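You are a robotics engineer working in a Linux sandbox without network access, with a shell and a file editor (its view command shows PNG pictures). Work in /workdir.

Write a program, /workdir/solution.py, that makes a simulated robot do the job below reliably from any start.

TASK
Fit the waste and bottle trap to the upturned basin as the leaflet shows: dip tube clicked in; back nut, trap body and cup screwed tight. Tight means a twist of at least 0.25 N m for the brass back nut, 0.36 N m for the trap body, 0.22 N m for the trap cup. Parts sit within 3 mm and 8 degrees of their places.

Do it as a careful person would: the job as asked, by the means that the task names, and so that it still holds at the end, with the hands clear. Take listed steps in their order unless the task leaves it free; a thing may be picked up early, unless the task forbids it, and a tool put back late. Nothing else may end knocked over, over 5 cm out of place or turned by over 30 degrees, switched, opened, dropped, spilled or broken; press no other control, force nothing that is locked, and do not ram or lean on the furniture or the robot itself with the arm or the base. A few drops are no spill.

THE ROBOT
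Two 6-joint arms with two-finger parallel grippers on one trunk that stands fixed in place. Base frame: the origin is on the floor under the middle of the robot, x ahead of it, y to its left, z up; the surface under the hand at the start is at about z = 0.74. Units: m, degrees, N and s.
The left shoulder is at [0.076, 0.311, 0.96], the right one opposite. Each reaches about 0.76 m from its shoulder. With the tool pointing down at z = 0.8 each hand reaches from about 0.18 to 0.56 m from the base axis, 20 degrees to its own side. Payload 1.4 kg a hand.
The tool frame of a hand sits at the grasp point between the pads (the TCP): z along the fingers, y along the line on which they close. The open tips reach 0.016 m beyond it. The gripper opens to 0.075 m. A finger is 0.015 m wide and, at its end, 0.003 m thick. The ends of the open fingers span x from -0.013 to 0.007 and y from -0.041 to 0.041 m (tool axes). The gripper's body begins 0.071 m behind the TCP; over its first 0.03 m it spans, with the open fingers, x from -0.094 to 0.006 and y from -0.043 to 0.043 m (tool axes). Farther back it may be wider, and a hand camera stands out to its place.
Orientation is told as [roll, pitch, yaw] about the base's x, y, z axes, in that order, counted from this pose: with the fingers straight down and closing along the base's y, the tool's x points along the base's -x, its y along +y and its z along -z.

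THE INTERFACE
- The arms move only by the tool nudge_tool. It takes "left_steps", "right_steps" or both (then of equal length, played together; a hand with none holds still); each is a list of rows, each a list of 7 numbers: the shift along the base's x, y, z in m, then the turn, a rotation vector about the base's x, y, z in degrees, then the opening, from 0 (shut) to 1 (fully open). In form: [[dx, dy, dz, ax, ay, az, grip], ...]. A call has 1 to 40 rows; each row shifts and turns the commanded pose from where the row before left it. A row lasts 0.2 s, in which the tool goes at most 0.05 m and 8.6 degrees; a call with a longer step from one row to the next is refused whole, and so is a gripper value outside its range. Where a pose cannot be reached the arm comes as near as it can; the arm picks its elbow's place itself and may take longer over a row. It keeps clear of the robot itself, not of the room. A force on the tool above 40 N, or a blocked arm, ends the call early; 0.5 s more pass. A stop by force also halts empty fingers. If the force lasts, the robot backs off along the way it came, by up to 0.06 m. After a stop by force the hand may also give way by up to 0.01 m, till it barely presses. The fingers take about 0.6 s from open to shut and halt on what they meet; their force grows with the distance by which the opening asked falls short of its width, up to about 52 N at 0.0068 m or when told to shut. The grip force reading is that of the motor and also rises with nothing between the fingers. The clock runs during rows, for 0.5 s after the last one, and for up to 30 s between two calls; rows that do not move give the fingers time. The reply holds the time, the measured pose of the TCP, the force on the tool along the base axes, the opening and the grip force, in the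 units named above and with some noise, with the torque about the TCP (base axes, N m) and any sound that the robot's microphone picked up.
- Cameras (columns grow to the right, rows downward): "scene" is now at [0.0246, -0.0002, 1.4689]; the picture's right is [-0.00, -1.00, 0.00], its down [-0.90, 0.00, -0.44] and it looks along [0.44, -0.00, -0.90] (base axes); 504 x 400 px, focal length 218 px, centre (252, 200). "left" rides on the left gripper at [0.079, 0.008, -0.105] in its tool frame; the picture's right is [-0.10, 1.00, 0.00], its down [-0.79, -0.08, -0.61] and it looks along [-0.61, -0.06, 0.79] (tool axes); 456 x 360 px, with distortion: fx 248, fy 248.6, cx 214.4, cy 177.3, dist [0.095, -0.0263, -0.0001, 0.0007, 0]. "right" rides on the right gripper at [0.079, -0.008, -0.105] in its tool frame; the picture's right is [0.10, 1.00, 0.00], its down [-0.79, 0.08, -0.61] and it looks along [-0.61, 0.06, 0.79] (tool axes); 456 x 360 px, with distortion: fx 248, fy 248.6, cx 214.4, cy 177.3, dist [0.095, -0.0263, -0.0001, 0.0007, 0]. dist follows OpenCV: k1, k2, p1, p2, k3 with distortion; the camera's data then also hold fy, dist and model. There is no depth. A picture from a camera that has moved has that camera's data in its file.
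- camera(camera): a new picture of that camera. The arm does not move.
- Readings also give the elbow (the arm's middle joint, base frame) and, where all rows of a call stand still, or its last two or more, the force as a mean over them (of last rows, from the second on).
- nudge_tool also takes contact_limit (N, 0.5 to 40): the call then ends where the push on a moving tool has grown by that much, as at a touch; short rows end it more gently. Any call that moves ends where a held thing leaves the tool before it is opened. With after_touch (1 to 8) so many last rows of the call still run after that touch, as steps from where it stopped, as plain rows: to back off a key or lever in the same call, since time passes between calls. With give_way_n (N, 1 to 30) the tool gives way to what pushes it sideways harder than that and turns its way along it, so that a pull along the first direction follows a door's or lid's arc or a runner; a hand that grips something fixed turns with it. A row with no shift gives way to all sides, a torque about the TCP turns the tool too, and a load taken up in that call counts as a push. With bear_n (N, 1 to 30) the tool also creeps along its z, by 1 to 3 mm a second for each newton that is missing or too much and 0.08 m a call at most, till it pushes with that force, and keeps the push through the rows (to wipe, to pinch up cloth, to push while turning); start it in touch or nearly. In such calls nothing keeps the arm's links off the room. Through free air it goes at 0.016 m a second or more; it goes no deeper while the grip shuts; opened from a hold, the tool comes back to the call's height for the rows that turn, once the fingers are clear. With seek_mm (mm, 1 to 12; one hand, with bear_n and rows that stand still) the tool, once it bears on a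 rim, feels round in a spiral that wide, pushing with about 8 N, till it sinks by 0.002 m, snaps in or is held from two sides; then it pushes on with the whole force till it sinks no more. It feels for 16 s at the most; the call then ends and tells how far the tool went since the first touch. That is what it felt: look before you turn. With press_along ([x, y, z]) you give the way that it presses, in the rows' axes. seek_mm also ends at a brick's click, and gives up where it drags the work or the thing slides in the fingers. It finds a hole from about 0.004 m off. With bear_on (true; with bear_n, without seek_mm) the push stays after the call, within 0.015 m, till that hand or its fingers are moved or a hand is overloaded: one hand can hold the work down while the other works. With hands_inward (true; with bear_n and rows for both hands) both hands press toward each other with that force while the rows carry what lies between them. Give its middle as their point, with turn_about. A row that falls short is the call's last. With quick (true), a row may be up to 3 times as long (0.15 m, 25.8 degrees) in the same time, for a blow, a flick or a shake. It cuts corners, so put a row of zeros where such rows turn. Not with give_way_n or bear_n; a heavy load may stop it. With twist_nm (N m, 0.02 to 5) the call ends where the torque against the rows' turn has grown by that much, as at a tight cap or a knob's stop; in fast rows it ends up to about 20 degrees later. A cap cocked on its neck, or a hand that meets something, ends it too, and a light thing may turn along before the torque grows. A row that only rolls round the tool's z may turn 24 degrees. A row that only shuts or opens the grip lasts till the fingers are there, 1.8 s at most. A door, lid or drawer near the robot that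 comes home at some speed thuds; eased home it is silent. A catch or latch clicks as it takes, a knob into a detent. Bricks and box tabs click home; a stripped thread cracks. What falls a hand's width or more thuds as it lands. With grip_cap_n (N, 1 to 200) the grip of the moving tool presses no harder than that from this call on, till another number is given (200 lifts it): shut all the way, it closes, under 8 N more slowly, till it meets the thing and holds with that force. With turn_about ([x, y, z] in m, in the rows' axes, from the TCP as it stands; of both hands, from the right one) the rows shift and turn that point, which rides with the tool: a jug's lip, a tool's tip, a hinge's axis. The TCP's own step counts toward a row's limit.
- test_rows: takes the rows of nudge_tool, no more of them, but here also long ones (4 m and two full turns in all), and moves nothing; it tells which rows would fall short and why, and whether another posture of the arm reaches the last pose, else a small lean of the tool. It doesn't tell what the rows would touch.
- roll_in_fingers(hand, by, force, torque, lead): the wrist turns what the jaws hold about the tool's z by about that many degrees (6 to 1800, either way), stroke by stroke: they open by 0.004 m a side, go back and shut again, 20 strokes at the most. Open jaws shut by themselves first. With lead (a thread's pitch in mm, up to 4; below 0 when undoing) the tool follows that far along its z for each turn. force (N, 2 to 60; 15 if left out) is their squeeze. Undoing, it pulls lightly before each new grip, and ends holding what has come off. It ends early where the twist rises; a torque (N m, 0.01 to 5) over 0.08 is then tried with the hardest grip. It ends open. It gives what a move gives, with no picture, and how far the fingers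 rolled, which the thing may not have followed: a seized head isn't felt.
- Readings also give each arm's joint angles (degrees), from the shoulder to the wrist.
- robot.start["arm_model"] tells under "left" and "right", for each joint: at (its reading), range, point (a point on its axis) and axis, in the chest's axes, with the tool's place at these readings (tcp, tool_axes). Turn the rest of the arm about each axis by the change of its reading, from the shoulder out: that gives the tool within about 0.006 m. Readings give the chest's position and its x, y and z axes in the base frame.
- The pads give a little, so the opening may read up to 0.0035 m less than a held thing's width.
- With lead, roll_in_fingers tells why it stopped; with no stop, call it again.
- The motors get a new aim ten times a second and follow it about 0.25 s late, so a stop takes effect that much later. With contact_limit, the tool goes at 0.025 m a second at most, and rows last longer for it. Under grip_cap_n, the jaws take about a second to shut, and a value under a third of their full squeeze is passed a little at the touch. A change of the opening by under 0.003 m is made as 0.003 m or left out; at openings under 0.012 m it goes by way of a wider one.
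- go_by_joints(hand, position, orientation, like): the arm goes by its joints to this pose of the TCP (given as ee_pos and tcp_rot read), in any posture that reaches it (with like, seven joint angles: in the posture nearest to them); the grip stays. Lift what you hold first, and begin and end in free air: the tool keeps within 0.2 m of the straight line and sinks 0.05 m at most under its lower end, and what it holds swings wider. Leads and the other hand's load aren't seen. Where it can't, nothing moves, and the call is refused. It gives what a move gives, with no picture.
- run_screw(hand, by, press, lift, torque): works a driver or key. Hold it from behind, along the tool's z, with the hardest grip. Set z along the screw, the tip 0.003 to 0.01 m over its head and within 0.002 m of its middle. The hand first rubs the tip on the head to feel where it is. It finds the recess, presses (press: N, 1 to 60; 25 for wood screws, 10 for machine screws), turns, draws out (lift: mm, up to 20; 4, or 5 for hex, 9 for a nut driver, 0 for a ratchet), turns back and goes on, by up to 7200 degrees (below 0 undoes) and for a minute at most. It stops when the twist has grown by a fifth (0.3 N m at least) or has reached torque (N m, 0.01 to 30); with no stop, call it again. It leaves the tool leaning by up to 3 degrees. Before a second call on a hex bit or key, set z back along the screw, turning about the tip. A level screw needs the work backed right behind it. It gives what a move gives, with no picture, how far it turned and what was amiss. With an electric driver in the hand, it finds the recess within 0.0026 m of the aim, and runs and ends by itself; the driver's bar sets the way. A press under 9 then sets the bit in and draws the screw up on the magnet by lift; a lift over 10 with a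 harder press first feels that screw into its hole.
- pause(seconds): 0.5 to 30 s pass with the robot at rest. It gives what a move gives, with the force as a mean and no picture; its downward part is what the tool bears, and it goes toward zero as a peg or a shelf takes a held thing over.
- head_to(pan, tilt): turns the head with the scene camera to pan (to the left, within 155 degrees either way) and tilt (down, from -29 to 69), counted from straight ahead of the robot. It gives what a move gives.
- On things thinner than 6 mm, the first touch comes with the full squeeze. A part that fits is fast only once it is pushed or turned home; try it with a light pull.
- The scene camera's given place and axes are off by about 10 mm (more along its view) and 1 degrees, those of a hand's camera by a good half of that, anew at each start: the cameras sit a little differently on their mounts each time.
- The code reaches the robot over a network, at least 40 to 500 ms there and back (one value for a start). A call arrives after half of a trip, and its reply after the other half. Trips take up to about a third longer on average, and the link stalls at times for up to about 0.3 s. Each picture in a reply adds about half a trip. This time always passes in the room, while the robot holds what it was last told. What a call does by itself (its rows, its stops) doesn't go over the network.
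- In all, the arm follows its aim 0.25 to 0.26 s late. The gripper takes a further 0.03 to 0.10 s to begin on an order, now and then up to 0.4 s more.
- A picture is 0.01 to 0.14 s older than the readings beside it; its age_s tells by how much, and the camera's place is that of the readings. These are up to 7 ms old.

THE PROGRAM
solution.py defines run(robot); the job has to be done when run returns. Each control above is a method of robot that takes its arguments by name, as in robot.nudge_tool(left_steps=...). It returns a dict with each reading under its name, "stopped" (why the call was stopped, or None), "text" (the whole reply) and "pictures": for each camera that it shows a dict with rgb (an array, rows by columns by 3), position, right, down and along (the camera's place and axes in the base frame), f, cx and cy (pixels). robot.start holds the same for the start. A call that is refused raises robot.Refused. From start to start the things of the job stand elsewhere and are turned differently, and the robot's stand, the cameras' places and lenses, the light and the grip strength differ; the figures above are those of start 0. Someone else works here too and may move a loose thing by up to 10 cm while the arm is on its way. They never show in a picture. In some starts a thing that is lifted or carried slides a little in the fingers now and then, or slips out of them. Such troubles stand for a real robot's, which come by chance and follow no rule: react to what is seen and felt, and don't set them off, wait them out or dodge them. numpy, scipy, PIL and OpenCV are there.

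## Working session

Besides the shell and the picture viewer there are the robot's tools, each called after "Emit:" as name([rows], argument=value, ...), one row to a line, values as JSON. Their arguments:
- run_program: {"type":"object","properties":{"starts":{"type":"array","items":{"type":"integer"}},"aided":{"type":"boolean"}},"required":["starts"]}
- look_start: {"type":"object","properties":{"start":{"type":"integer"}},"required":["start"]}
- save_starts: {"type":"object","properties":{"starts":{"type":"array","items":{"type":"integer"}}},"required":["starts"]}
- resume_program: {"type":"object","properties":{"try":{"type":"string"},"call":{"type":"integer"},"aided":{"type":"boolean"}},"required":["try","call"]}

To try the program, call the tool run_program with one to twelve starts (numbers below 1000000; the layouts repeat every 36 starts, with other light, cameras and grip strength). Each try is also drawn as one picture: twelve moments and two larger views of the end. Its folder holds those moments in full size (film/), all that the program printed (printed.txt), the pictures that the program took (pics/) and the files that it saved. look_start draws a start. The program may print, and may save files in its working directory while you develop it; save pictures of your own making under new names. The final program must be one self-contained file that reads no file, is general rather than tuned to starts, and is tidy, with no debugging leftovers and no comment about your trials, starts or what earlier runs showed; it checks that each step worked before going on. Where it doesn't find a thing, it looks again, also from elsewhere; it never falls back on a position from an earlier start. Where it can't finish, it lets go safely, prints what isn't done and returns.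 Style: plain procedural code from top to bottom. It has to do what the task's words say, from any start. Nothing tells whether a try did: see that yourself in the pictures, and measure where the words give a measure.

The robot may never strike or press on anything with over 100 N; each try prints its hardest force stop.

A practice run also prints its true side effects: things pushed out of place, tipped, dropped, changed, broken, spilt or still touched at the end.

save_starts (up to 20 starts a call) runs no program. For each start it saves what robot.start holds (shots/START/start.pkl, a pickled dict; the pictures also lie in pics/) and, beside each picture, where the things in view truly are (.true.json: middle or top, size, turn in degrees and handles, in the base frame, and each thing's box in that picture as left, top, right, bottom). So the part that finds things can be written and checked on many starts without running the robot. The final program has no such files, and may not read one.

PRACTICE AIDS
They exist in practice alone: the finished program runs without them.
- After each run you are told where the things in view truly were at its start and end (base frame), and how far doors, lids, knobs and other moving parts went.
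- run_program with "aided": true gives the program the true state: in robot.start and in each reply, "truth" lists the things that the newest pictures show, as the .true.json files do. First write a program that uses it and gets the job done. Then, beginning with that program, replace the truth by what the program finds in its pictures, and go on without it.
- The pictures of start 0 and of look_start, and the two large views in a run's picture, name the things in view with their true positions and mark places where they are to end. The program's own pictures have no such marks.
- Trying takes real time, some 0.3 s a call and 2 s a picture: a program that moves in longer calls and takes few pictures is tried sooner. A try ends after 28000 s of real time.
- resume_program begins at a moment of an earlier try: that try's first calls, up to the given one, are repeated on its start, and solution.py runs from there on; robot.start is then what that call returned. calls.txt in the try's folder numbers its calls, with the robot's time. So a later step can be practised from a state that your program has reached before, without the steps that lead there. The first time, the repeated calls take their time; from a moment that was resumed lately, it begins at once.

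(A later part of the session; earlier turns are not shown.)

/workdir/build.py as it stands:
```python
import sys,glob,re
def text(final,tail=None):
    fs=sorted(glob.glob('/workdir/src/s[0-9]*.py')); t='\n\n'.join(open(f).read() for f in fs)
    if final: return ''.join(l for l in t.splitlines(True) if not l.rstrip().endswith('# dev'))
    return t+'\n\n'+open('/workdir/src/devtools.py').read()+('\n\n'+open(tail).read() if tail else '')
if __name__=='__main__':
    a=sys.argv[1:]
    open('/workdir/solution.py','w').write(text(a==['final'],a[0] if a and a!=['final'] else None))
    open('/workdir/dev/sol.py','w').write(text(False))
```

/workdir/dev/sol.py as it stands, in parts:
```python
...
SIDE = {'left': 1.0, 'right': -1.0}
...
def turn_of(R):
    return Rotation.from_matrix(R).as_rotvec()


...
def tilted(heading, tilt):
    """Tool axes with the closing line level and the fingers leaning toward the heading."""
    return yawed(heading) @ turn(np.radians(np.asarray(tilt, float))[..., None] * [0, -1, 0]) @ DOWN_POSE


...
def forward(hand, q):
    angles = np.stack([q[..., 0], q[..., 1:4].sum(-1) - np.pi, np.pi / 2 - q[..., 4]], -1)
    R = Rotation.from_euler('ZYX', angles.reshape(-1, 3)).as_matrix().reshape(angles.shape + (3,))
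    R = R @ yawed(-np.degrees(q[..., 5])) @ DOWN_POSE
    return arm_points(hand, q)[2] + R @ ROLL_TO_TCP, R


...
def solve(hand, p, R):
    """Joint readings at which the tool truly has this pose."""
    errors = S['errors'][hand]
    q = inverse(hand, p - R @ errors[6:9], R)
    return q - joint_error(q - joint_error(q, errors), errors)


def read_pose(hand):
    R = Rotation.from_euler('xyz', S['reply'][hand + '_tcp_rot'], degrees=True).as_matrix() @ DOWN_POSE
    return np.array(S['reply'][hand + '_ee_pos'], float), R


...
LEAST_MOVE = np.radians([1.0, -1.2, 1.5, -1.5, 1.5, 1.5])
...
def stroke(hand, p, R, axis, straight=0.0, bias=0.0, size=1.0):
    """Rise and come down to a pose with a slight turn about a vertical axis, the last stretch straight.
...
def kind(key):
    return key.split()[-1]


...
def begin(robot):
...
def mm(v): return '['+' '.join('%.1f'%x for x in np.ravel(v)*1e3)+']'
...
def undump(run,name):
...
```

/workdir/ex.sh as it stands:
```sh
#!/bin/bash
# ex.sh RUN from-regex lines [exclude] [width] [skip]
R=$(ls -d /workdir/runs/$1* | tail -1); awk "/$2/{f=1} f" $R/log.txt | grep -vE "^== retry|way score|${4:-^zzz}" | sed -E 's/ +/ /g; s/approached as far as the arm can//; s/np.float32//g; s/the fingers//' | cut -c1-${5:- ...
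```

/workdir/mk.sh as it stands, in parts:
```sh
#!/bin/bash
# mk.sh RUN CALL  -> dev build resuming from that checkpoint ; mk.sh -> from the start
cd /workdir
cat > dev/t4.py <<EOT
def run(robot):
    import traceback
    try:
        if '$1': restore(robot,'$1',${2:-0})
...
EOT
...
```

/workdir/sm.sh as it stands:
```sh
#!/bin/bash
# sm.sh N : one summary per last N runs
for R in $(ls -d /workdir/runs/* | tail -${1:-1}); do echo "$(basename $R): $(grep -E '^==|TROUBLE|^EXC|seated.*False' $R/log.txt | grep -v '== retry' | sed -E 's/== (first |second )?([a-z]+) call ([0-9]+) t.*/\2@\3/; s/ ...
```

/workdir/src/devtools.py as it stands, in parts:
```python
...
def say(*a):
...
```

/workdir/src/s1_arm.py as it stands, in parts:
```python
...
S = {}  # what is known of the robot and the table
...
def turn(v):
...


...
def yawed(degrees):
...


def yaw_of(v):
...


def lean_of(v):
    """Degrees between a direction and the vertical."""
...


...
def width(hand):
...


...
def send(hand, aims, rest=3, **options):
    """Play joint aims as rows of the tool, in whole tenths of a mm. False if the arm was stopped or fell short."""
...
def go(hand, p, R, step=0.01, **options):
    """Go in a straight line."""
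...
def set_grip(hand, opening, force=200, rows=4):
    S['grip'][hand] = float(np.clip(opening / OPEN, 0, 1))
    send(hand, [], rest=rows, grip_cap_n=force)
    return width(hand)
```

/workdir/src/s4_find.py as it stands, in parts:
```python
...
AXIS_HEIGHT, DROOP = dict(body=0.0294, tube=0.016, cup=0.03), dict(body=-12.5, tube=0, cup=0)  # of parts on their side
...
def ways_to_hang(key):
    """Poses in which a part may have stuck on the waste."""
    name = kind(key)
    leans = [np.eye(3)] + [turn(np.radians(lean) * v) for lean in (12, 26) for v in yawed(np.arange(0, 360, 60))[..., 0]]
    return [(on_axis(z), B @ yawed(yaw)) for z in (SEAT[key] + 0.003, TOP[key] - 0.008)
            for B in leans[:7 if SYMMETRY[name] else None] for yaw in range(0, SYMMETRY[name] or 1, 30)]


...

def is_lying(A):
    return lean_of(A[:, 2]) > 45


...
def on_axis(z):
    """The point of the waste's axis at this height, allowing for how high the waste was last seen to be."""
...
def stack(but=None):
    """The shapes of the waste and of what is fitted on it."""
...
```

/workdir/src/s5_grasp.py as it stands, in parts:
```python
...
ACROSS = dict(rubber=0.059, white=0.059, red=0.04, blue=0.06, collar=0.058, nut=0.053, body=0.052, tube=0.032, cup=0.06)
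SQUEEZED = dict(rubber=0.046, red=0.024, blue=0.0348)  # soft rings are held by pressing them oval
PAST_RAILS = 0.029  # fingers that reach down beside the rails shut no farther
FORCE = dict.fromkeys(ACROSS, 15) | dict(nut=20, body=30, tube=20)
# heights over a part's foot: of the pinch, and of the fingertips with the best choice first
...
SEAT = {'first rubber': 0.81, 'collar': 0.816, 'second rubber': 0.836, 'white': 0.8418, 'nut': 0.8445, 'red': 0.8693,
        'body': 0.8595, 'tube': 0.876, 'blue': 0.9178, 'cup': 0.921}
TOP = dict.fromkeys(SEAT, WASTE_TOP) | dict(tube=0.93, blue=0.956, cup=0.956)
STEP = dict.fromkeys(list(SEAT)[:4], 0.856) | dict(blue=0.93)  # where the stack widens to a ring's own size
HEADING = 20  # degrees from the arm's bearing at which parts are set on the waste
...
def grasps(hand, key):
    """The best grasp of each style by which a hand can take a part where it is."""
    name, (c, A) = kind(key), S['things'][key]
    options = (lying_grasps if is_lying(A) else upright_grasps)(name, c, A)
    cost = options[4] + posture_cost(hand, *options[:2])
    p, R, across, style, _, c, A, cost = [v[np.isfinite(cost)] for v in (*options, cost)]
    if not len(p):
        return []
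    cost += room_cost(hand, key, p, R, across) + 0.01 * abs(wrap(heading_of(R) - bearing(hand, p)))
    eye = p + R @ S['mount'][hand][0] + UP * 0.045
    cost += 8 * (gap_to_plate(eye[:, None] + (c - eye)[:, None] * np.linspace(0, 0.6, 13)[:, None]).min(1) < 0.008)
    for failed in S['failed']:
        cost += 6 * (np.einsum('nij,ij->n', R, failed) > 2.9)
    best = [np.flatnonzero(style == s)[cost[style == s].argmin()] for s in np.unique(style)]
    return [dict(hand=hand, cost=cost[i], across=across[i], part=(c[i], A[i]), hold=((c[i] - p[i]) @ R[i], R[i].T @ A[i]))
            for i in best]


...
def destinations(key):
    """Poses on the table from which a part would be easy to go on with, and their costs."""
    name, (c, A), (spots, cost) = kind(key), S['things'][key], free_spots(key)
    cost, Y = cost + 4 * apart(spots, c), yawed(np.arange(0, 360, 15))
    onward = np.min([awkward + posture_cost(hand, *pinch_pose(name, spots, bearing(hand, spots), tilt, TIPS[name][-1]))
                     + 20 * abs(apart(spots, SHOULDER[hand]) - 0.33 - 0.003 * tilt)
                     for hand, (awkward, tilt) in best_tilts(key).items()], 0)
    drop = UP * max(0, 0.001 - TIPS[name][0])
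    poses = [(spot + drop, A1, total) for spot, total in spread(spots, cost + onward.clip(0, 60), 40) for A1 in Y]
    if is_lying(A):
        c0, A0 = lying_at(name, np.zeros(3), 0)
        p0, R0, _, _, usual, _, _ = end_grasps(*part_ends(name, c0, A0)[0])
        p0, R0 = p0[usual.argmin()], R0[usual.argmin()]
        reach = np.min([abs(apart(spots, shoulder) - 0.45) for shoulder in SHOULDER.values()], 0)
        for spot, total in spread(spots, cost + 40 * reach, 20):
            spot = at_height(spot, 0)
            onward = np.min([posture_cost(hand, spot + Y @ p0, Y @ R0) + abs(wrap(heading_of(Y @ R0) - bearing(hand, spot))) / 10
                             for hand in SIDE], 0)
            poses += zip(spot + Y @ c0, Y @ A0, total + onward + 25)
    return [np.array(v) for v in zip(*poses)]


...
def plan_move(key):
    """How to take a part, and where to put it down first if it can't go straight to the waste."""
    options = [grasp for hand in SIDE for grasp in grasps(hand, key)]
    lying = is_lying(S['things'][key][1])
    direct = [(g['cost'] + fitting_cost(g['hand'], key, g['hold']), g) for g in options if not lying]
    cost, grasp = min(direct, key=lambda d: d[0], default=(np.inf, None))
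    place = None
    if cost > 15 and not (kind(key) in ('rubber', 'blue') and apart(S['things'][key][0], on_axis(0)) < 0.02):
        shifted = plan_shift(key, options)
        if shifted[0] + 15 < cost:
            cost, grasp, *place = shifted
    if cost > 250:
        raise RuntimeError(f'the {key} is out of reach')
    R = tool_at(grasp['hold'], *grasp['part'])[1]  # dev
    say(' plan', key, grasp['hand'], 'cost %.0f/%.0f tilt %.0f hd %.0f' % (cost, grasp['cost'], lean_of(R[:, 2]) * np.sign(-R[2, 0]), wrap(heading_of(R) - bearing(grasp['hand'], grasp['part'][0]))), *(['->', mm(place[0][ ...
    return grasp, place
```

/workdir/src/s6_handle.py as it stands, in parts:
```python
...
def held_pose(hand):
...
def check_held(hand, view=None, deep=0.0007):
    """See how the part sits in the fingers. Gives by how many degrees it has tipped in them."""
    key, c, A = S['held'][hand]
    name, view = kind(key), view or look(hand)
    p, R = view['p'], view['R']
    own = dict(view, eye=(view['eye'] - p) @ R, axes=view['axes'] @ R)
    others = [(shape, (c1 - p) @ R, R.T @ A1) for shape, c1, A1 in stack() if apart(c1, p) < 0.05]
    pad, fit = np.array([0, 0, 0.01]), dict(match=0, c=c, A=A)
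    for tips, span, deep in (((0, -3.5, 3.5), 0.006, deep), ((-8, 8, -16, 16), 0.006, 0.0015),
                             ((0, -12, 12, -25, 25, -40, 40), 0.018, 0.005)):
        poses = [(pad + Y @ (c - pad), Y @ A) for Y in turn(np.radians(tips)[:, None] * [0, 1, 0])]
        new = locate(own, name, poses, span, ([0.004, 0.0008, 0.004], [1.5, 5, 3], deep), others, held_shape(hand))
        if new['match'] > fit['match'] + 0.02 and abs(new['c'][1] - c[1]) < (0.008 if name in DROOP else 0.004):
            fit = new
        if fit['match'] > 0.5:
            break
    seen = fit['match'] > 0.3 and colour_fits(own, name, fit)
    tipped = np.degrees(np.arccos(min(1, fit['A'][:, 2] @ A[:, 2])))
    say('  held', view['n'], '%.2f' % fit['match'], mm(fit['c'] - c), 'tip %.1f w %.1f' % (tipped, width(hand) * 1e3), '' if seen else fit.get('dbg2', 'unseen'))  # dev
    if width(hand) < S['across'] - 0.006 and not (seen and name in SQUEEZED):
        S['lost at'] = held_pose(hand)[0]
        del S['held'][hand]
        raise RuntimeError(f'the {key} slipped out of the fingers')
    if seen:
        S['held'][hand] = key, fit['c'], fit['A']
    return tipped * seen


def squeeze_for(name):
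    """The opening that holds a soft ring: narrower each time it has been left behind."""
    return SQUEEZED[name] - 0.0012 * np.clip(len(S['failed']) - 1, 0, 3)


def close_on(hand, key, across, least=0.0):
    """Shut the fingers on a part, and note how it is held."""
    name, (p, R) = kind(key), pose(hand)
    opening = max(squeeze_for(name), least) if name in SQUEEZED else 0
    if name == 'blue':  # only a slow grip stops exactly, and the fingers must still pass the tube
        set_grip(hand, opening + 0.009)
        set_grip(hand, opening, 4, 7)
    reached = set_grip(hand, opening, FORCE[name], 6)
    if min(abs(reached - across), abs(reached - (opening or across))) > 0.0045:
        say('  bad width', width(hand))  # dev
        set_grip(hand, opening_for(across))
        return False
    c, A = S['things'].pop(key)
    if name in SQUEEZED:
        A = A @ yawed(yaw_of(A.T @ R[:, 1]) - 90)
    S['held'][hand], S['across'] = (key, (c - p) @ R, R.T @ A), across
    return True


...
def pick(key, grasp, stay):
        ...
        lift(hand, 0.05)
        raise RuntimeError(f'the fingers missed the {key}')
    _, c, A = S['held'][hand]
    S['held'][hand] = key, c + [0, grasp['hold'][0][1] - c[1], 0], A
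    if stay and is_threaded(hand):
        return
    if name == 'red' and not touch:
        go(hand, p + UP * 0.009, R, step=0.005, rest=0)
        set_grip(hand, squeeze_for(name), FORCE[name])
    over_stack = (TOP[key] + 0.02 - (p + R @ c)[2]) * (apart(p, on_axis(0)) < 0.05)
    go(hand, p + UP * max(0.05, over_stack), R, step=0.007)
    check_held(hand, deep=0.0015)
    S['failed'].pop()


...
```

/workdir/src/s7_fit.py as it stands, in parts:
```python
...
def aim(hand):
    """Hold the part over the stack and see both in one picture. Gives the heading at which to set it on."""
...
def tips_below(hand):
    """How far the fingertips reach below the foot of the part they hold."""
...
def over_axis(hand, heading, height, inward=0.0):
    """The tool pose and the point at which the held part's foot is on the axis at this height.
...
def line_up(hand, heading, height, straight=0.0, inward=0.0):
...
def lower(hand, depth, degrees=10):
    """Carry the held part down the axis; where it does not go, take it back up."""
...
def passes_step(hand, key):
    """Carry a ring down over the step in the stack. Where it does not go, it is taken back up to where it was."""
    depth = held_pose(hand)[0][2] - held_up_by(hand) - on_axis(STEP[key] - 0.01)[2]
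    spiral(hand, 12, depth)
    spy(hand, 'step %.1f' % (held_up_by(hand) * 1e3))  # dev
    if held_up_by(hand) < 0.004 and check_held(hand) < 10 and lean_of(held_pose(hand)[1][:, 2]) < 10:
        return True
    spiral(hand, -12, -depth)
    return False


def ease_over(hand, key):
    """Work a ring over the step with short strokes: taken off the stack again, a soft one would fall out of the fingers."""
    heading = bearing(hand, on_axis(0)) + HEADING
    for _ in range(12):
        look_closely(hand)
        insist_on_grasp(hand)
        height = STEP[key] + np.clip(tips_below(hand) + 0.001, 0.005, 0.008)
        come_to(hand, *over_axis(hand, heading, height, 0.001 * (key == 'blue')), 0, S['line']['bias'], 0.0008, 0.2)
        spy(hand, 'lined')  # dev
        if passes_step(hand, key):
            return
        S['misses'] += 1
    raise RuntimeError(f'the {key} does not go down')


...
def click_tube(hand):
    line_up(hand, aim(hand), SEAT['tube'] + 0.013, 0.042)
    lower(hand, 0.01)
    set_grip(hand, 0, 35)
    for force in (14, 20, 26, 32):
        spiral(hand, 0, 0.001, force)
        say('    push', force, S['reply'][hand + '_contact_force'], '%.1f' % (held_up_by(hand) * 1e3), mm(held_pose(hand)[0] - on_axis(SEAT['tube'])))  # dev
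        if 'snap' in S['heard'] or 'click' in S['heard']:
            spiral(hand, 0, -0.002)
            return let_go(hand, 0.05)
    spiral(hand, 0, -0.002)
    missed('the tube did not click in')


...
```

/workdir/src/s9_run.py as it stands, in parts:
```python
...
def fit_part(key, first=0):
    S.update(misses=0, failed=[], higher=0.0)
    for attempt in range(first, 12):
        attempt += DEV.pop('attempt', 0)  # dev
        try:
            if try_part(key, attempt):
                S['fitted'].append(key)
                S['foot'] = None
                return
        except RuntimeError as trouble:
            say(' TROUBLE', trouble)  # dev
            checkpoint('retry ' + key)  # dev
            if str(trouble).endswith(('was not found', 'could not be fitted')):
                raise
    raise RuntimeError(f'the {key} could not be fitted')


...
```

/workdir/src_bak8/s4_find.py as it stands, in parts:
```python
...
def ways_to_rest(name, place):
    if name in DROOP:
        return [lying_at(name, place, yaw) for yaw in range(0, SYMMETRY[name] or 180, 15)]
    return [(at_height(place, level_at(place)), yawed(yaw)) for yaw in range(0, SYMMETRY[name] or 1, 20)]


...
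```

```bash
cd /workdir
python3 - <<'EOT'
import sys; sys.path.insert(0,'dev'); from ed import *
sub('s1_arm.py','''    send(hand, [], rest=rows, grip_cap_n=force)
    return width(hand)''','''    send(hand, [], rest=rows, grip_cap_n=force)
    return width(hand)


def squeeze(hand, opening, force):
    """Close on something soft, and wait till the fingers have come to rest."""
    before = set_grip(hand, opening, force, 6)
    for _ in range(4):
        if before - set_grip(hand, opening, force, 2) < 0.0004:
            break
        before = width(hand)
    return width(hand)''')
sub('s5_grasp.py','blue=0.0348','blue=0.0361')
sub('s5_grasp.py',"dict(blue=0.93)  # where the stack widens to a ring's own size","dict(tube=0.8875, blue=0.93)  # where the fit gets close")
sub('s5_grasp.py',"FORCE = dict.fromkeys(ACROSS, 15) | dict(nut=20, body=30, tube=20)","FORCE = dict.fromkeys(ACROSS, 15) | dict(nut=20, body=30, tube=30)")
sub('s5_grasp.py',"(lying_grasps if is_lying(A) else upright_grasps)","(lying_grasps if is_lying(name, A) else upright_grasps)")
sub('s5_grasp.py',"    if is_lying(A):\n        c0, A0","    if name in DROOP:\n        c0, A0")
sub('s5_grasp.py',"lying = is_lying(S['things'][key][1])","lying = is_lying(kind(key), S['things'][key][1])")
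sub('s5_grasp.py',"'lying' if is_lying(place[1])","'lying' if is_lying(kind(key), place[1])")
sub('s6_handle.py',"return SQUEEZED[name] - 0.0012 * np.clip(len(S['failed']) - 1, 0, 3)","return SQUEEZED[name] - (0.0004 if name == 'blue' else 0.0012) * np.clip(len(S['failed']) - 1, 0, 3)")
sub('s6_handle.py',"    reached = set_grip(hand, opening, FORCE[name], 6)\n","    reached = squeeze(hand, opening, FORCE[name]) if opening else set_grip(hand, 0, FORCE[name], 6)\n")
sub('s6_handle.py',"        set_grip(hand, squeeze_for(name), FORCE[name])","        squeeze(hand, squeeze_for(name), FORCE[name])")
sub('s6_handle.py','''    for tips, span, deep in (((0, -3.5, 3.5), 0.006, deep), ((-8, 8, -16, 16), 0.006, 0.0015),
                             ((0, -12, 12, -25, 25, -40, 40), 0.018, 0.005)):''','''    searches = [((0, -3.5, 3.5), 0.006, deep), ((-8, 8, -16, 16), 0.006, 0.0015),
                ((0, -12, 12, -25, 25, -40, 40), 0.018, 0.005), ((-55, 55, -70, 70, -85, 85), 0.018, 0.005)]
    for tips, span, deep in searches[:3 + (name in DROOP)]:''')
sub('s6_handle.py','''        if new['match'] > fit['match'] + 0.02 and abs(''','''        least = max(fit['match'] + 0.02, min(0.5, 0.28 + angle_between(new['A'][:, 2], A[:, 2]) / 200))
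        if new['match'] > least and abs(''')
sub('s6_handle.py',"tipped = np.degrees(np.arccos(min(1, fit['A'][:, 2] @ A[:, 2])))","tipped = angle_between(fit['A'][:, 2], A[:, 2])")
sub('s6_handle.py','''    key, c, A = S['held'][hand]
    S['things'][key] = held_pose(hand)[0], np.eye(3)
''','''    key, c, A = S['held'][hand]
    if kind(key) in ('tube', 'cup'):
        A = A @ yawed(yaw_of(-A[2]) - 90)
    S['held'][hand], S['things'][key] = (key, c, A), (held_pose(hand)[0], np.eye(3))
''')
sub('s4_find.py','''def is_lying(A):
    return lean_of(A[:, 2]) > 45''','''def is_lying(name, A):
    return name in DROOP and lean_of(A[:, 2]) > 45''')
import re
s=open('src/s4_find.py').read(); s=s.replace('is_lying(A)','is_lying(name, A)'); open('src/s4_find.py','w').write(s)
s=open('src/devtools.py').read(); s=s.replace('is_lying(A)','is_lying(name,A)'); open('src/devtools.py','w').write(s)
sub('s4_find.py','''    leans = [np.eye(3)] + [turn(np.radians(lean) * v) for lean in (12, 26) for v in yawed(np.arange(0, 360, 60))[..., 0]]
    return [(on_axis(z), B @ yawed(yaw)) for z in (SEAT[key] + 0.003, TOP[key] - 0.008)''','''    leans = [np.eye(3)] + [turn(np.radians(lean) * v) for lean in (12, 26, 42) for v in yawed(np.arange(0, 360, 60))[..., 0]]
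    return [(on_axis(z), B @ yawed(yaw)) for z in (SEAT[key] + 0.003, TOP[key] - 0.012)''')
sub('s7_fit.py','''        height = STEP[key] + np.clip(tips_below(hand) + 0.001, 0.005, 0.008)
''','''        height = STEP[key] + np.clip(tips_below(hand) + 0.001, 0.005, 0.008)
        if lean_of(held_pose(hand)[1][:, 2]) > 8:
            go(hand, *over_axis(hand, heading, height)[:2], step=0.0015)
''')
sub('s7_fit.py','''    line_up(hand, aim(hand), SEAT['tube'] + 0.013, 0.042)
    lower(hand, 0.01)
    set_grip(hand, 0, 35)
''','''    line_up(hand, aim(hand), TOP['tube'] + 0.005)
    lower(hand, TOP['tube'] - STEP['tube'])
    if not passes_step(hand, 'tube'):
        ease_over(hand, 'tube')
''')
sub('s7_fit.py','"""Carry a ring down over the step in the stack.','"""Carry a part down past the step in the stack.')
sub('s7_fit.py','"""Work a ring over the step with short strokes: taken off the stack again, a soft one would fall out of the fingers."""','"""Work a part past the step with short strokes: taken off the stack, a soft ring would fall out of the fingers."""')
sub('s9_run.py','''        except RuntimeError as trouble:
            say(' TROUBLE', trouble)  # dev
''','''        except (RuntimeError, ValueError, LookupError, S['robot'].Refused) as trouble:
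            say(' TROUBLE', trouble if type(trouble) is RuntimeError else 'BUG ' + where(trouble))  # dev
''')
open('src/devtools.py','a').write('''def where(e):
    import traceback
    return repr(e)+' '+' '.join(f'{f.name}:{f.lineno}' for f in traceback.extract_tb(e.__traceback__)[1:])
''')
EOT
grep -n "is_lying(" src/*.py dev/d6.py | grep -v "is_lying(name\|is_lying(kind" | cut -c1-150; grep -n "def lean_of" -A4 src/s1_arm.py; sed -n 1,22p src/s1_arm.py
```

```text
dev/d6.py:29:            o+='~' if is_lying(place[1]) else '^'; S['things'][key]=tuple(place)
39:def lean_of(v):
40-    """Degrees between a direction and the vertical."""
41-    return np.degrees(np.arccos(abs(v[..., 2]).clip(0, 1)))
42-
43-
"""Fits the waste and the bottle trap to the upturned basin, in the leaflet's order."""
import cv2
import numpy as np
from scipy.optimize import least_squares
from scipy.spatial.transform import Rotation

UP = np.array([0.0, 0.0, 1.0])
TABLE = 0.74
OPEN = 0.075
SIDE = {'left': 1.0, 'right': -1.0}
S = {}  # what is known of the robot and the table


# ---------------------------------------------------------------- geometry

def unit(v):
    return v / np.linalg.norm(v, axis=-1, keepdims=True).clip(1e-12)


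def turn(v):
    v = np.asarray(v, float)
    return Rotation.from_rotvec(v.reshape(-1, 3)).as_matrix().reshape(v.shape + (3,))
```

```bash
cd /workdir; python3 - <<'EOT'
import sys; sys.path.insert(0,'dev'); from ed import *
sub('s1_arm.py','''    return np.degrees(np.arccos(abs(v[..., 2]).clip(0, 1)))
''','''    return np.degrees(np.arccos(abs(v[..., 2]).clip(0, 1)))


def angle_between(u, v):
    return np.degrees(np.arccos(np.clip(u @ v, -1, 1)))
''')
EOT
sed -i 's/is_lying(place\[1\])/is_lying(kind(key),place[1])/' dev/d6.py; ./mk.sh 073_start6 639; ./ex.sh 073_start2 '^== tube' 12 zzz 120; sed -n 1,15p src/s3_room.py | cut -c1-200; grep -n "^def room" -A16 src/s3_room.py | cut -d- -f2- | cut -c1-170
```

```text
== tube call 650 t1689
 plan tube right cost 53/45 tilt 46 hd -22 -> [500.0 -260.0] up
 seen 145 tube 0.74 0.95 raw z 756.1 lean 89.4 [732.9 -87.2 756.1] {off -3 -8 0 y-94/175}
 seen 146 tube 0.61 0.93 raw z 755.1 lean 90.0 [735.7 -86.5 755.1] {off -1 -7 0 y-94/175}
 OFF [-12.6 1.1 0.7] [ 0.6 1.4 -1.4 1.4 1.4 -0.1]
 TROUBLE the hand does not get down to the tube
 plan tube right cost 59/50 tilt 46 hd -22 -> [500.0 -260.0] up
 seen 147 tube 0.72 0.96 raw z 758.2 lean 89.8 [733.5 -83.5 758.2] {off -1 -4 0 y-94/175}
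 seen 148 tube 0.67 0.95 raw z 755.5 lean 89.9 [734.2 -86.8 755.5] {off -2 -7 0 y-94/175}
 OFF [-11.4 1.4 0.7] [ 0.6 1.4 -1.4 1.4 1.4 0. ]
 TROUBLE the hand does not get down to the tube
 plan tube right cost 65/56 tilt 46 hd -22 -> [500.0 -260.0] up
# ---------------------------------------------------------------- room for the arm

CELL = 0.004
GRID = np.stack(np.meshgrid(np.arange(0.1, 0.86, CELL), np.arange(-0.86, 0.86, CELL), [TABLE], indexing='ij'), -1)[:, :, 0]
BLADE = [(16, -6, 7, 3), (12, -8, 7, 3), (8, -12, 7, 3.5), (0, -19, 7, 4.5), (-8, -24, 7, 5.5), (-16, -29, 7, 6.5),
         (-30, -38, 8, 11), (-44, -50, 9, 15), (-58, -62, 10, 18)]  # a finger in mm: z, from x, to x, thickness
BALLS = ([(x, y, z, 14) for x in (-80, -56, -32, -8) for y in (-32, -11, 11, 32) for z in (-85, -100)]
         + [(-93, y, z, 4) for y in (-42, 0, 42) for z in (-73, -100)]
         + [(-44, 0, -125, 42), (-44, 0, -166, 42), (40, 0, -118, 18), (76, 8, -120, 22), (76, -8, -120, 22)])
HULL = np.array([(0, 0, 0, 20), (71, 0, -120, 24), (-44, 0, -60, 68), (-44, 0, -166, 54), (-44, 30, -90, 34),
                 (-44, -30, -90, 34)]) / 1000
BOARD = np.array([0.125, 0.092])  # half its length and width
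ROW, RAIL = 0.046, 0.011  # a row of washers from the board's middle, a rail from its row's middle


78:def room(hand, qs, points, skip=()):
    """Clearance of the given points of the hand, and of the forearm, in each posture."""
    X = in_room(points, *true_pose(hand, qs))
    elbow, wrist, _ = arm_points(hand, qs + joint_error(qs, S['errors'][hand]))
    forearm = np.stack([elbow + (wrist - elbow) * u for u in (0.4, 0.6, 0.8, 1)], -2)
    X, radii = np.concatenate([X, forearm], -2), np.r_[points[:, 3], [0.04] * 4]
    return (gap_to_things(X, skip) - radii).min(-1), (gap_to_ground(X) - radii).min(-1)


def clear_of_trunk(hand, q):
    """Whether the robot, going by its readings, finds the hand clear of the plate and of its own arm's foot."""
    X = in_room(HULL, *forward(hand, q))
    gap = np.minimum(gap_to_plate(X), apart(X, SHOULDER[hand]) - 0.065) - HULL[:, 3]
    return (gap.min(-1) > 0.009) & (-SIDE[hand] * q[..., 0] < np.radians(75))


def ease(hand, p, R):
```

Emit:
resume_program(try="073_start6", call=639, aided=true)

```text
start 6: the program ran to its end; ended at 2761 s after 444 calls; force stops 0; side effects: none; picture: runs/075_start6/film.png
truly, at the start (base frame, m): upturned steel basin middle [0.48, 0.14, 0.806], turned -90.0 degrees; thick rubber washer middle [0.38, 0.56, 0.757], turned -95.0 degrees; grey overflow collar middle [0.351, -0.111, 0.75], turned 96.0 degrees; thick rubber washer middle [0.365, 0.381, 0.757], turned -95.0 degrees; white plastic washer middle [0.373, 0.47, 0.755], turned -95.0 degrees; blue sealing ring middle [0.469, 0.512, 0.756], turned -95.0 degrees; brass back nut middle [0.285, -0.263, 0.745], turned -91.0 degrees; trap body middle [0.613, -0.094, 0.766], turned -144.0 degrees; grey dip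 tube middle [0.421, -0.046, 0.756], turned -7.0 degrees; trap cup middle [0.462, -0.157, 0.764], turned 136.0 degrees; blue taped plastic pipe middle [0.418, -0.465, 0.792], turned -90.0 degrees; red taped copper pipe middle [0.418, -0.515, 0.792], turned -90.0 degrees; long copper pipe middle [0.482, -0.465, 0.804], turned -90.0 degrees; long plastic pipe middle [0.482, -0.515, 0.804], turned -90.0 degrees; grey blanking plug middle [0.418, -0.565, 0.769], turned -90.0 degrees; pipe stand middle [0.45, -0.54, 0.753], turned -90.0 degrees
truly, at the end (base frame, m): upturned steel basin middle [0.48, 0.14, 0.806], turned -90.0 degrees; grey overflow collar middle [0.476, 0.151, 0.826], turned 114.0 degrees; blue sealing ring middle [0.48, 0.14, 0.926], turned -153.0 degrees; brass back nut middle [0.48, 0.14, 0.85], turned 12.0 degrees; trap body middle [0.487, 0.153, 0.895], turned 62.0 degrees; grey dip tube middle [0.48, 0.14, 0.916], turned -37.0 degrees; trap cup middle [0.462, -0.157, 0.764], turned 136.0 degrees; grey blanking plug middle [0.418, -0.565, 0.769], turned -90.0 degrees; red taped copper pipe middle [0.418, -0.515, 0.792], turned -90.0 degrees; blue taped plastic pipe middle [0.418, -0.465, 0.792], turned -90.0 degrees; pipe stand middle [0.45, -0.54, 0.753], turned -90.0 degrees; red taped plastic pipe middle [0.482, -0.565, 0.786], turned -90.0 degrees; long plastic pipe middle [0.482, -0.515, 0.804], turned -90.0 degrees; long copper pipe middle [0.482, -0.465, 0.804], turned -90.0 degrees; washer board middle [0.425, 0.466, 0.747], turned -95.0 degrees
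```

```bash
cd /workdir; ./sm.sh 1; ./ex.sh 075 '^== tube' 60 'stack|viewpoint|seen' 105
```

```text
075_start6: tube@639 blue@699 3x<hand does not get down to the blue> <blue does not go down> <blue slipped out of the fingers> 3x<unseated> <blue does not go down> <blue slipped out of the fingers> 3x<unseated> <blue was not found> EXC RuntimeError('the blue was not found') fit_part:2199 try_part:2177 take:1684 reach_over:1595 find_again:1725 
== tube call 639 t1670
 plan tube right cost 3/1 tilt 40 hd 48 -> [320.0 -20.0] up
 plan tube right cost 3/1 tilt 40 hd 44 -> [320.0 -20.0] up
 held 4 0.59 [-1.5 0.3 -0.6] tip 0.6 w 31.2 
 held 5 0.72 [-0.6 0.1 0.7] tip 1.2 w 31.2 
 plan tube left cost 1/0 tilt 25 hd -4
 plan tube left cost 1/0 tilt 25 hd -4
 held 9 0.76 [0.3 -0.1 0.1] tip 0.2 w 30.8 
 held 10 0.78 [0.0 0.2 0.1] tip 0.2 w 30.8 
 truly {-1 1 971 t0 y-15}
 held 11 0.60 [0.1 -0.1 0.1] tip 0.1 w 30.8 
 OFF [-3.2 1.3 -2.0] [-0.3 -0.6 -1.4 0.7 0.5 0.5]
 spy 12 lined {-2 1 971 t0 y-15} foot 932.5
 spy 13 step -0.5 {-1 0 918 t1 y-37} foot 877.9
 held 14 0.61 [-0.0 -0.1 -0.1] tip 0.2 w 30.8 
 push 14 [-0.3, -1.3, 17.4] -5.9 [-4.9 -0.4 -5.3]
 !! c694 heard: snap
 push 20 [2.3, -2.7, 17.9] -6.6 [-6.6 -0.1 -7.0]
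 seated tube 15 True 0.76 [-1.2 -0.7 0.7] lean 0.8 {0 0 916 t0 y-37} 
== blue call 699 t1855
 plan blue left cost 1/1 tilt 20 hd 50
 OFF [-0.6 1.2 -4.4] [-0.6 -1.4 1.4 -1.1 -0.5 0.3]
 TROUBLE the hand does not get down to the blue
 plan blue left cost 4/4 tilt 20 hd 70
 OFF [-0.3 -0.0 -4.2] [-0.8 -1.4 1.4 -0.8 -1.1 0.1]
 TROUBLE the hand does not get down to the blue
 plan blue left cost 7/6 tilt 15 hd -110
 OFF [4.6 3.4 -2.4] [-0.2 0.1 -1.4 1.4 0.9 0.8]
 TROUBLE the hand does not get down to the blue
 plan blue left cost 8/7 tilt 20 hd 51
 OFF [2.0 1.7 -2.7] [-0.6 -1.4 1.4 -1.4 -0.5 0.3]
 !! c761 stopped in row 4 (left hand): the held thing left the tool
 held 24 0.94 [2.1 -0.2 1.7] tip 0.5 w 34.8 
 held 25 0.94 [-0.2 -0.0 0.3] tip 0.2 w 34.8 
 held 26 0.92 [-0.2 0.0 0.2] tip 0.2 w 34.8 
 truly {-2 -1 968 t1 y-176}
 held 27 0.85 [0.2 -0.0 -0.2] tip 0.3 w 34.8 
 spy 28 lined {1 0 967 t0 y-177} foot 966.7
 truly {1 0 943 t3 y173}
 held 29 0.82 [-0.1 0.1 -0.0] tip 2.2 w 58.4 
 spy 30 lined {1 1 939 t1 y-176} foot 939.3
 spy 31 step 6.2 {0 0 928 t1 y172} foot 927.1
 truly {2 2 943 t1 y-176}
 held 32 0.83 [0.1 -0.1 0.2] tip 0.7 w 58.4 
 spy 33 lined {0 -1 938 t0 y-176} foot 937.8
 spy 34 step 7.6 {0 0 928 t1 y172} foot 927.2
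 truly {1 1 942 t1 y-177}
 held 35 0.79 [-0.1 0.0 0.2] tip 0.1 w 58.4 
 spy 36 lined {-4 -2 938 t0 y-177} foot 937.3
 spy 37 step 11.0 {-4 0 932 t2 y172} foot 930.3
 truly {-2 0 941 t2 y-177}
 held 38 0.86 [0.1 -0.0 -0.3] tip 1.0 w 58.4 
 spy 39 lined {-1 0 937 t1 y-176} foot 936.7
 spy 40 step 8.0 {0 0 928 t2 y172} foot 927.2
 truly {1 1 940 t2 y-176}
 held 41 0.81 [-0.0 0.0 0.0] tip 0.7 w 58.4 
 spy 42 lined {3 0 937 t0 y-176} foot 936.7
 spy 43 step 12.5 {2 -2 933 t0 y172} foot 931.2
 truly {5 -1 941 t1 y-177}
 held 44 0.82 [0.0 0.0 -0.3] tip 1.9 w 58.4 
```

```bash
cd /workdir/dev; cat > e1.py <<'EOT'
from sol import *
import glob,os
for R in sorted(glob.glob('/workdir/runs/0[67]*')):
    R=os.path.basename(R); D=undump(R,'strokes')
    if R<'063' : continue
    for h in SIDE:
        d=[x for x in D if x[0]==h]
        if len(d)<25: continue
        need=np.degrees([x[2]+x[3] for x in d]); way=-np.sign([np.where(abs(x[4])>np.radians(0.3),x[4],LEAST_MOVE) for x in d])
        f=lambda v:' '.join('%5.1f'%a for a in v)
        pos=[np.median(need[way[:,j]>0,j]) if (way[:,j]>0).sum()>3 else np.nan for j in range(6)]
        neg=[np.median(need[way[:,j]<0,j]) if (way[:,j]<0).sum()>3 else np.nan for j in range(6)]
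        print('%-12s%s %3d +'%(R,h[0],len(d)),f(pos),'| -',f(neg),'| miss',f(np.degrees(np.median(np.abs([x[2] for x in d]),0))))
EOT
python3 e1.py
```

```text
063_start1  l 202 +  -0.1  -0.0   0.3   0.2   0.0   0.6 | -   0.1  -0.4  -0.3  -0.4   0.0   0.5 | miss   0.1   0.2   0.4   0.3   0.1   0.2
063_start28 l  32 +  -0.1   0.1   0.0   nan  -0.2  -0.0 | -   0.0  -0.1   nan  -0.1   nan   nan | miss   0.1   0.1   0.2   0.2   0.2   0.1
063_start28 r  93 +  -0.1  -0.0   0.1  -0.5   0.0   0.2 | -  -0.0  -0.3   0.3  -0.2  -0.2   0.8 | miss   0.1   0.1   0.2   0.2   0.1   0.2
063_start3  l  41 +  -0.1  -0.1   0.0   nan  -0.2  -0.1 | -  -0.1  -0.1   nan   0.0   nan   nan | miss   0.1   0.2   0.2   0.2   0.2   0.2
063_start3  r  50 +   nan  -0.1   0.2   nan  -0.0   1.1 | -  -0.1  -0.2   nan  -0.4   nan   nan | miss   0.1   0.1   0.3   0.3   0.1   0.2
063_start5  l  48 +  -0.1   0.1  -0.0   nan  -0.1  -0.1 | -   nan  -0.2   0.0   0.1   nan   nan | miss   0.1   0.1   0.2   0.2   0.1   0.1
063_start6  l  69 +   0.0   0.0  -0.0   nan  -0.0   0.1 | -   0.1  -0.1   nan   0.1   nan   nan | miss   0.2   0.4   0.5   0.4   0.4   0.3
063_start7  l  49 +  -0.0   1.0  -0.7   0.8   0.2   0.0 | -  -0.3   0.5  -0.9   0.0  -0.3   nan | miss   0.1   0.4   0.4   0.3   0.2   0.1
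063_start7  r 106 +  -0.1  -0.0   0.1   nan  -0.0   0.3 | -  -0.0  -0.2  -0.1  -0.2  -0.1   0.9 | miss   0.1   0.2   0.3   0.2   0.1   0.2
069_start3  l  66 +   0.0   0.3  -0.6   0.7   0.1   0.2 | -  -0.0   0.2  -0.7   0.3   nan   nan | miss   0.1   0.1   0.2   0.2   0.1   0.1
069_start3  r 141 +   0.1   4.3  -0.2  -3.8  -0.1  -0.3 | -  -0.1  -0.2   0.5   0.2   0.3   0.5 | miss   0.1   0.3   0.3   0.4   0.1   0.2
069_start5  l 160 +  -0.1  -0.0  -0.0   0.8  -0.1   0.1 | -   0.1  -0.4  -0.6  -0.0   0.0   0.2 | miss   0.0   0.1   0.2   0.3   0.1   0.1
069_start5  r  43 +   0.2  -1.6  -0.3   0.4   0.4   0.4 | -  -1.0  -0.5  -0.1   0.7  -0.5   nan | miss   0.1   0.3   0.4   0.5   0.3   0.2
072_start2  l  38 +  -0.0   0.1  -0.4   0.1  -0.0   0.0 | -   nan  -0.1  -0.1   0.0   nan   nan | miss   0.1   0.1   0.3   0.3   0.1   0.1
072_start2  r 105 +   0.1  -0.1   0.0  -0.5  -0.0   0.1 | -  -0.0  -0.2   2.1  -0.3  -0.4  -0.2 | miss   0.1   0.2   0.5   0.4   0.1   0.1
072_start4  l  34 +  -0.0   0.0  -0.3  -1.5   0.2  -0.2 | -  -0.0   nan   0.3  -0.1   0.3   nan | miss   0.1   0.1   0.4   0.3   0.1   0.2
072_start4  r 290 +  -0.2   0.1   0.1   0.9  -0.3   0.2 | -   0.1  -0.4   0.5  -0.4   0.1   0.4 | miss   0.1   0.2   0.4   0.3   0.1   0.1
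072_start6  l  47 +   nan   0.1  -0.2   nan  -0.2   0.1 | -   0.0  -0.2  -9.7   0.0  -1.1   2.2 | miss   0.1   0.2   0.3   0.3   0.2   0.1
073_start0  l 151 +  -0.1   0.3   0.0   nan   0.1   0.8 | -   0.1   0.1   nan  -0.1   nan   nan | miss   0.1   0.2   0.3   0.3   0.1   0.2
073_start0  r  69 +  -0.1   0.3  -0.0   0.1  -0.3   0.2 | -   0.1  -0.3   0.0  -0.2  -0.1   nan | miss   0.1   0.2   0.3   0.3   0.2   0.2
073_start2  l  51 +  -0.3  -0.1  -0.1   1.1   0.4  -0.1 | -   nan  -0.1  -0.2   0.1   nan   nan | miss   0.1   0.1   0.2   0.2   0.2   0.1
073_start2  r 179 +   0.0   1.2  -1.0   1.6   0.1   0.1 | -   0.1   2.1  -5.6   0.3   2.9  -0.0 | miss   0.1   1.5   3.1   0.4   0.2   0.1
073_start4  r  41 +  -0.1  -0.1  -0.1   nan  -0.2   0.5 | -   nan  -0.2   nan  -0.0   nan   nan | miss   0.1   0.1   0.2   0.3   0.2   0.2
073_start6  l 234 +  -0.3  -0.2  -0.7   4.2   0.4   0.4 | -  -0.2  -0.9  -4.1   0.3   nan   nan | miss   0.1   0.3   0.3   0.2   0.2   0.1
075_start6  l 102 +  -0.3  -2.7   0.0   4.4  -0.4   0.3 | -  -0.1  -0.1  -2.5  -0.1   0.9   nan | miss   0.1   0.2   0.5   0.3   0.1   0.1
```

```bash
cd /workdir/dev; cat > e2.py <<'EOT'
from sol import *
import sys
D=[x for x in undump(sys.argv[1],'strokes') if x[0]==sys.argv[2]]
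last=None
for i,x in enumerate(D):
    q=x[1]; need=x[2]+x[3]
    p0,R0=forward(x[0],q); p1,R1=forward(x[0],q+need)
    if i%int(sys.argv[3])==0: print(i,mm(p0),'need',np.degrees(need).round(1),'cart',mm(p1-p0),np.degrees(turn_of(R1@R0.T)).round(1))
EOT
python3 e2.py 073_start6 left 12 | cut -c1-140; grep -n '!!' ../runs/073_start6/log.txt | grep -v twist | cut -c1-170 | head -12
```

```text
0 [365.9 386.8 790.9] need [ 0.4  0.2 -0.2 -0.1  0.1  0.6] cart [0.0 2.6 -0.2] [ 0.1  0.  -0.2]
12 [483.0 132.0 907.8] need [ 0.  -0.3  0.5 -0.3 -0.2  0.3] cart [-0.3 1.3 0.0] [ 0.2 -0.2 -0.1]
24 [484.4 131.5 910.9] need [ 0.   0.3 -0.5  0.3 -0.1  0.2] cart [1.1 0.5 0.4] [ 0.2  0.  -0.1]
36 [264.1 -284.6 784.1] need [  1.9   3.2   8.7 -11.8   7.    9.6] cart [1.1 19.1 -60.8] [ 0.8 -1.  -9.9]
48 [471.2 132.8 914.1] need [-0.2 -1.5 -0.8 -0.   0.6  1. ] cart [3.8 -4.7 16.8] [-0.6 -2.1 -1.2]
60 [478.9 128.2 881.5] need [-0.8 -1.6 -0.6  0.5 -1.1 -0.1] cart [1.4 -3.7 14.6] [ 0.3 -1.9 -0.5]
72 [478.5 126.2 879.3] need [-0.7 -1.8 -0.1  0.4 -0.9  0.1] cart [-0.0 -3.3 14.1] [ 0.3 -1.8 -0.6]
84 [478.5 125.9 876.0] need [-0.8 -1.7 -0.1  0.3 -1.   0.2] cart [-0.1 -3.4 13.3] [ 0.4 -1.7 -0.8]
96 [482.2 129.8 904.0] need [-0.2 -1.5 -0.5  0.4  0.6  0.3] cart [0.3 -3.8 13.5] [-0.9 -1.2 -0.7]
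108 [479.1 131.8 889.5] need [ 0.3 -0.4 -2.5  2.8  1.9  0.5] cart [0.4 -3.3 13.6] [-1.6  0.4 -0.8]
120 [478.4 128.3 960.4] need [-0.4 -0.7 -1.4 -0.   0.8  0.2] cart [2.7 -7.0 12.7] [-1.4 -1.7 -0.9]
132 [478.6 128.5 960.2] need [-0.2 -0.8 -1.9  0.7  0.5  0.4] cart [3.0 -4.1 16.0] [-1.1 -1.8 -0.7]
144 [480.4 128.8 951.7] need [-0.7 -1.1 -1.4  0.5 -1.1  0.2] cart [2.2 -3.1 15.0] [ 0.3 -2.2 -0.6]
156 [478.5 133.0 974.5] need [-0.5  0.4 -0.6 -0.5  0.3  0.3] cart [2.6 -5.9 1.6] [-0.3 -0.6 -0.9]
168 [478.5 133.0 974.5] need [-0.3 -0.7 -0.9 -0.4  0.5  0.5] cart [2.7 -5.3 11.3] [-0.9 -1.7 -1. ]
180 [313.4 -102.5 841.5] need [-0.1  1.5 -1.3  0.2 -0.2  3.8] cart [5.6 -3.4 -6.2] [-0.8 -3.4 -0. ]
192 [477.3 132.6 976.6] need [-0.3  0.5 -0.8 -0.3  0.5  0.2] cart [2.8 -5.1 1.8] [-0.5 -0.4 -0.8]
204 [477.3 132.6 976.6] need [-0.5 -1.  -1.2  0.4  0.2  0.3] cart [0.9 -5.0 13.7] [-0.7 -1.6 -0.9]
216 [483.4 131.4 976.9] need [-0.4 -0.8 -1.4  0.3  0.3  0.3] cart [2.2 -5.4 14.4] [-0.9 -1.7 -0.8]
228 [321.0 -43.7 833.2] need [-0.1 -1.5 -0.7  0.8  0.9  0.7] cart [0.4 -5.3 13.3] [-1.3 -0.6 -1.2]
114:   !! c179 left hand out of reach, approached as far as the arm can: row 2 (row 2: the arm would meet the robot's body; short by 0.005 m and 7.0 degrees)
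116:   !! c181 left hand out of reach, approached as far as the arm can: row 1 (row 1: the arm would meet the robot's body; short by 0.046 m and 7.0 degrees)
117:   !! c182 left hand out of reach, approached as far as the arm can: row 1 (row 1: the arm would meet the robot's body; short by 0.025 m and 4.0 degrees)
118:   !! c183 left hand out of reach, approached as far as the arm can: row 1 (row 1: the arm would meet the robot's body; short by 0.028 m and 4.0 degrees)
120:   !! c184 left hand out of reach, approached as far as the arm can: row 1 (row 1: the arm would meet the robot's body; short by 0.034 m and 2.0 degrees)
359:   !! c872 heard: thud
```

```bash
cd /workdir; grep -n "^def move_to" -A28 src/s3_room.py | cut -d- -f2- | cut -c1-170; cat > dev/t5.py <<'EOT'
def run(robot):
    try:
        begin(robot); h='left'
        P,R=np.array([0.42,0.2,0.97]),tilted(0,15)
        def probe(tag):
            go(h,P,R); n=np.mean([stroke(h,P,R,P) for _ in range(2)],0); q=solve(h,P,R); p0,R0=forward(h,q); p1,R1=forward(h,q+n)
            say(tag,'cart',mm(p1-p0),np.degrees(turn_of(R1@R0.T)).round(1))
        def sync():
            r=S['reply']; p0=read_pose(h); t=r['t']
            S['reply']=robot.go_by_joints(hand=h,position=r[h+'_ee_pos'],orientation=r[h+'_tcp_rot'],like=r[h+'_joint angles'])
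            S['sent'][h]=p0; say('sync',mm(read_pose(h)[0]-p0[0]),'%.1f s'%(S['reply']['t']-t),S['reply']['text'].split('\n')[0][:150])
        probe('first')
        for target in ([0.17,0.1,0.87],[0.75,0.1,1.05]):
            go(h,np.array(target),R,step=0.03); say(S['reply']['stopped'],[l for l in S['reply']['text'].split('\n') if 'reach' in l])
            probe('after reach')
            sync(); probe('after sync')
        send(h,[solve(h,P+[0,0,-0.03],R)],contact_limit=0.5); say(S['reply']['stopped']); probe('after stop'); sync(); probe('after sync')
    except Exception as e:
        say('EXC',where(e))
EOT
python3 build.py dev/t5.py
```

```text
131:def move_to(hand, p, R):
    travel(hand, solve(hand, p, R))


def park(hand):
    follow(hand, way_to(hand, np.radians([65 * SIDE[hand], -10, 100, 80, 90, 0])))
    S['out'].discard(hand)


def look_at(hand, target, reach, side=0, slant=0):
    """A picture of a place from about that far, that many degrees round it and that far off the vertical."""
    gaze = unit(np.array([-0.25, 0.45, 0.93] if hand in S['held'] else [-0.37, 0, 0.93]))
    turns, tilts, reaches = combine(np.arange(-90, 91, 15), np.arange(-30, 56, 5), [reach, reach + 0.04])
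    R = tilted(bearing(hand, target) + turns, tilts)
    eye = target - reaches[:, None] * (R @ gaze)
    p = eye - R @ S['mount'][hand][0]
    free, gaps = ease(hand, p, R), np.minimum(*room(hand, solve(hand, p, R), load_points(hand)))
    sight = target + (eye - target)[:, None] * np.linspace(0.2, 0.8, 7)[:, None]
    hidden = distance(SHAPE['basin'], *S['things']['basin'], sight).min(1) < 0.02
    cost = (abs(lean_of(R @ gaze) - slant) + 0.3 * abs(turns - side) + 200 * (reaches - reach) + 30 * hidden
            + 3 * (8 - free).clip(0) + 2000 * (0.035 - gaps).clip(0))
    cost[(free < 2) | (gaps < 0.01)] = np.inf
    if np.isinf(cost.min()):
        return None
    move_to(hand, p[cost.argmin()], R[cost.argmin()])
    return look(hand)
```

Emit:
resume_program(try="073_start6", call=1)

```text
start 6: the program ran to its end; ended at 4 s after 0 calls; force stops 0; side effects: none; picture: runs/076_start6/film.png
truly, at the start (base frame, m): upturned steel basin middle [0.48, 0.14, 0.806], turned -90.0 degrees; thick rubber washer middle [0.38, 0.56, 0.757], turned -95.0 degrees; grey overflow collar middle [0.351, -0.111, 0.75], turned 96.0 degrees; thick rubber washer middle [0.365, 0.381, 0.757], turned -95.0 degrees; white plastic washer middle [0.373, 0.47, 0.755], turned -95.0 degrees; blue sealing ring middle [0.469, 0.512, 0.756], turned -95.0 degrees; brass back nut middle [0.285, -0.263, 0.745], turned -91.0 degrees; trap body middle [0.613, -0.094, 0.766], turned -144.0 degrees; grey dip tube middle [0.421, -0.046, 0.756], turned -7.0 degrees; trap cup middle [0.462, -0.157, 0.764], turned 136.0 degrees; blue taped plastic pipe middle [0.418, -0.465, 0.792], turned -90.0 degrees; red taped copper pipe middle [0.418, -0.515, 0.792], turned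 -90.0 degrees; long copper pipe middle [0.482, -0.465, 0.804], turned -90.0 degrees; long plastic pipe middle [0.482, -0.515, 0.804], turned -90.0 degrees; grey blanking plug middle [0.418, -0.565, 0.769], turned -90.0 degrees; pipe stand middle [0.45, -0.54, 0.753], turned -90.0 degrees
truly, at the end (base frame, m): upturned steel basin middle [0.48, 0.14, 0.806], turned -90.0 degrees; thick rubber washer middle [0.38, 0.56, 0.757], turned -95.0 degrees; grey overflow collar middle [0.351, -0.111, 0.75], turned 96.0 degrees; thick rubber washer middle [0.365, 0.381, 0.757], turned -95.0 degrees; white plastic washer middle [0.373, 0.47, 0.755], turned -95.0 degrees; small red washer middle [0.46, 0.413, 0.755], turned -95.0 degrees; blue sealing ring middle [0.469, 0.512, 0.756], turned -95.0 degrees; brass back nut middle [0.285, -0.263, 0.745], turned -91.0 degrees; trap body middle [0.613, -0.094, 0.766], turned -144.0 degrees; grey dip tube middle [0.421, -0.046, 0.756], turned -7.0 degrees; trap cup middle [0.462, -0.157, 0.764], turned 136.0 degrees; blue taped plastic pipe middle [0.418, -0.465, 0.792], turned -90.0 degrees; red taped copper pipe middle [0.418, -0.515, 0.792], turned -90.0 degrees; long copper pipe middle [0.482, -0.465, 0.804], turned -90.0 degrees; long plastic pipe middle [0.482, -0.515, 0.804], turned -90.0 degrees; grey blanking plug middle [0.418, -0.565, 0.769], turned -90.0 degrees
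```

```bash
cd /workdir; sed -i "s/begin(robot); h='left'/robot.start.update(robot.pause(seconds=0.5)); robot.start['pictures']={h:robot.camera(camera=h)['pictures'][h] for h in SIDE}; begin(robot); h='left'/" dev/t5.py; python3 build.py dev/t5.py; cat runs/076*/log.txt; head -3 runs/073_start6/calls.txt
```

```text
EXC KeyError('left') begin:2131
1 4.5 s nudge_tool
2 7.8 s nudge_tool
3 9.1 s head_to
```

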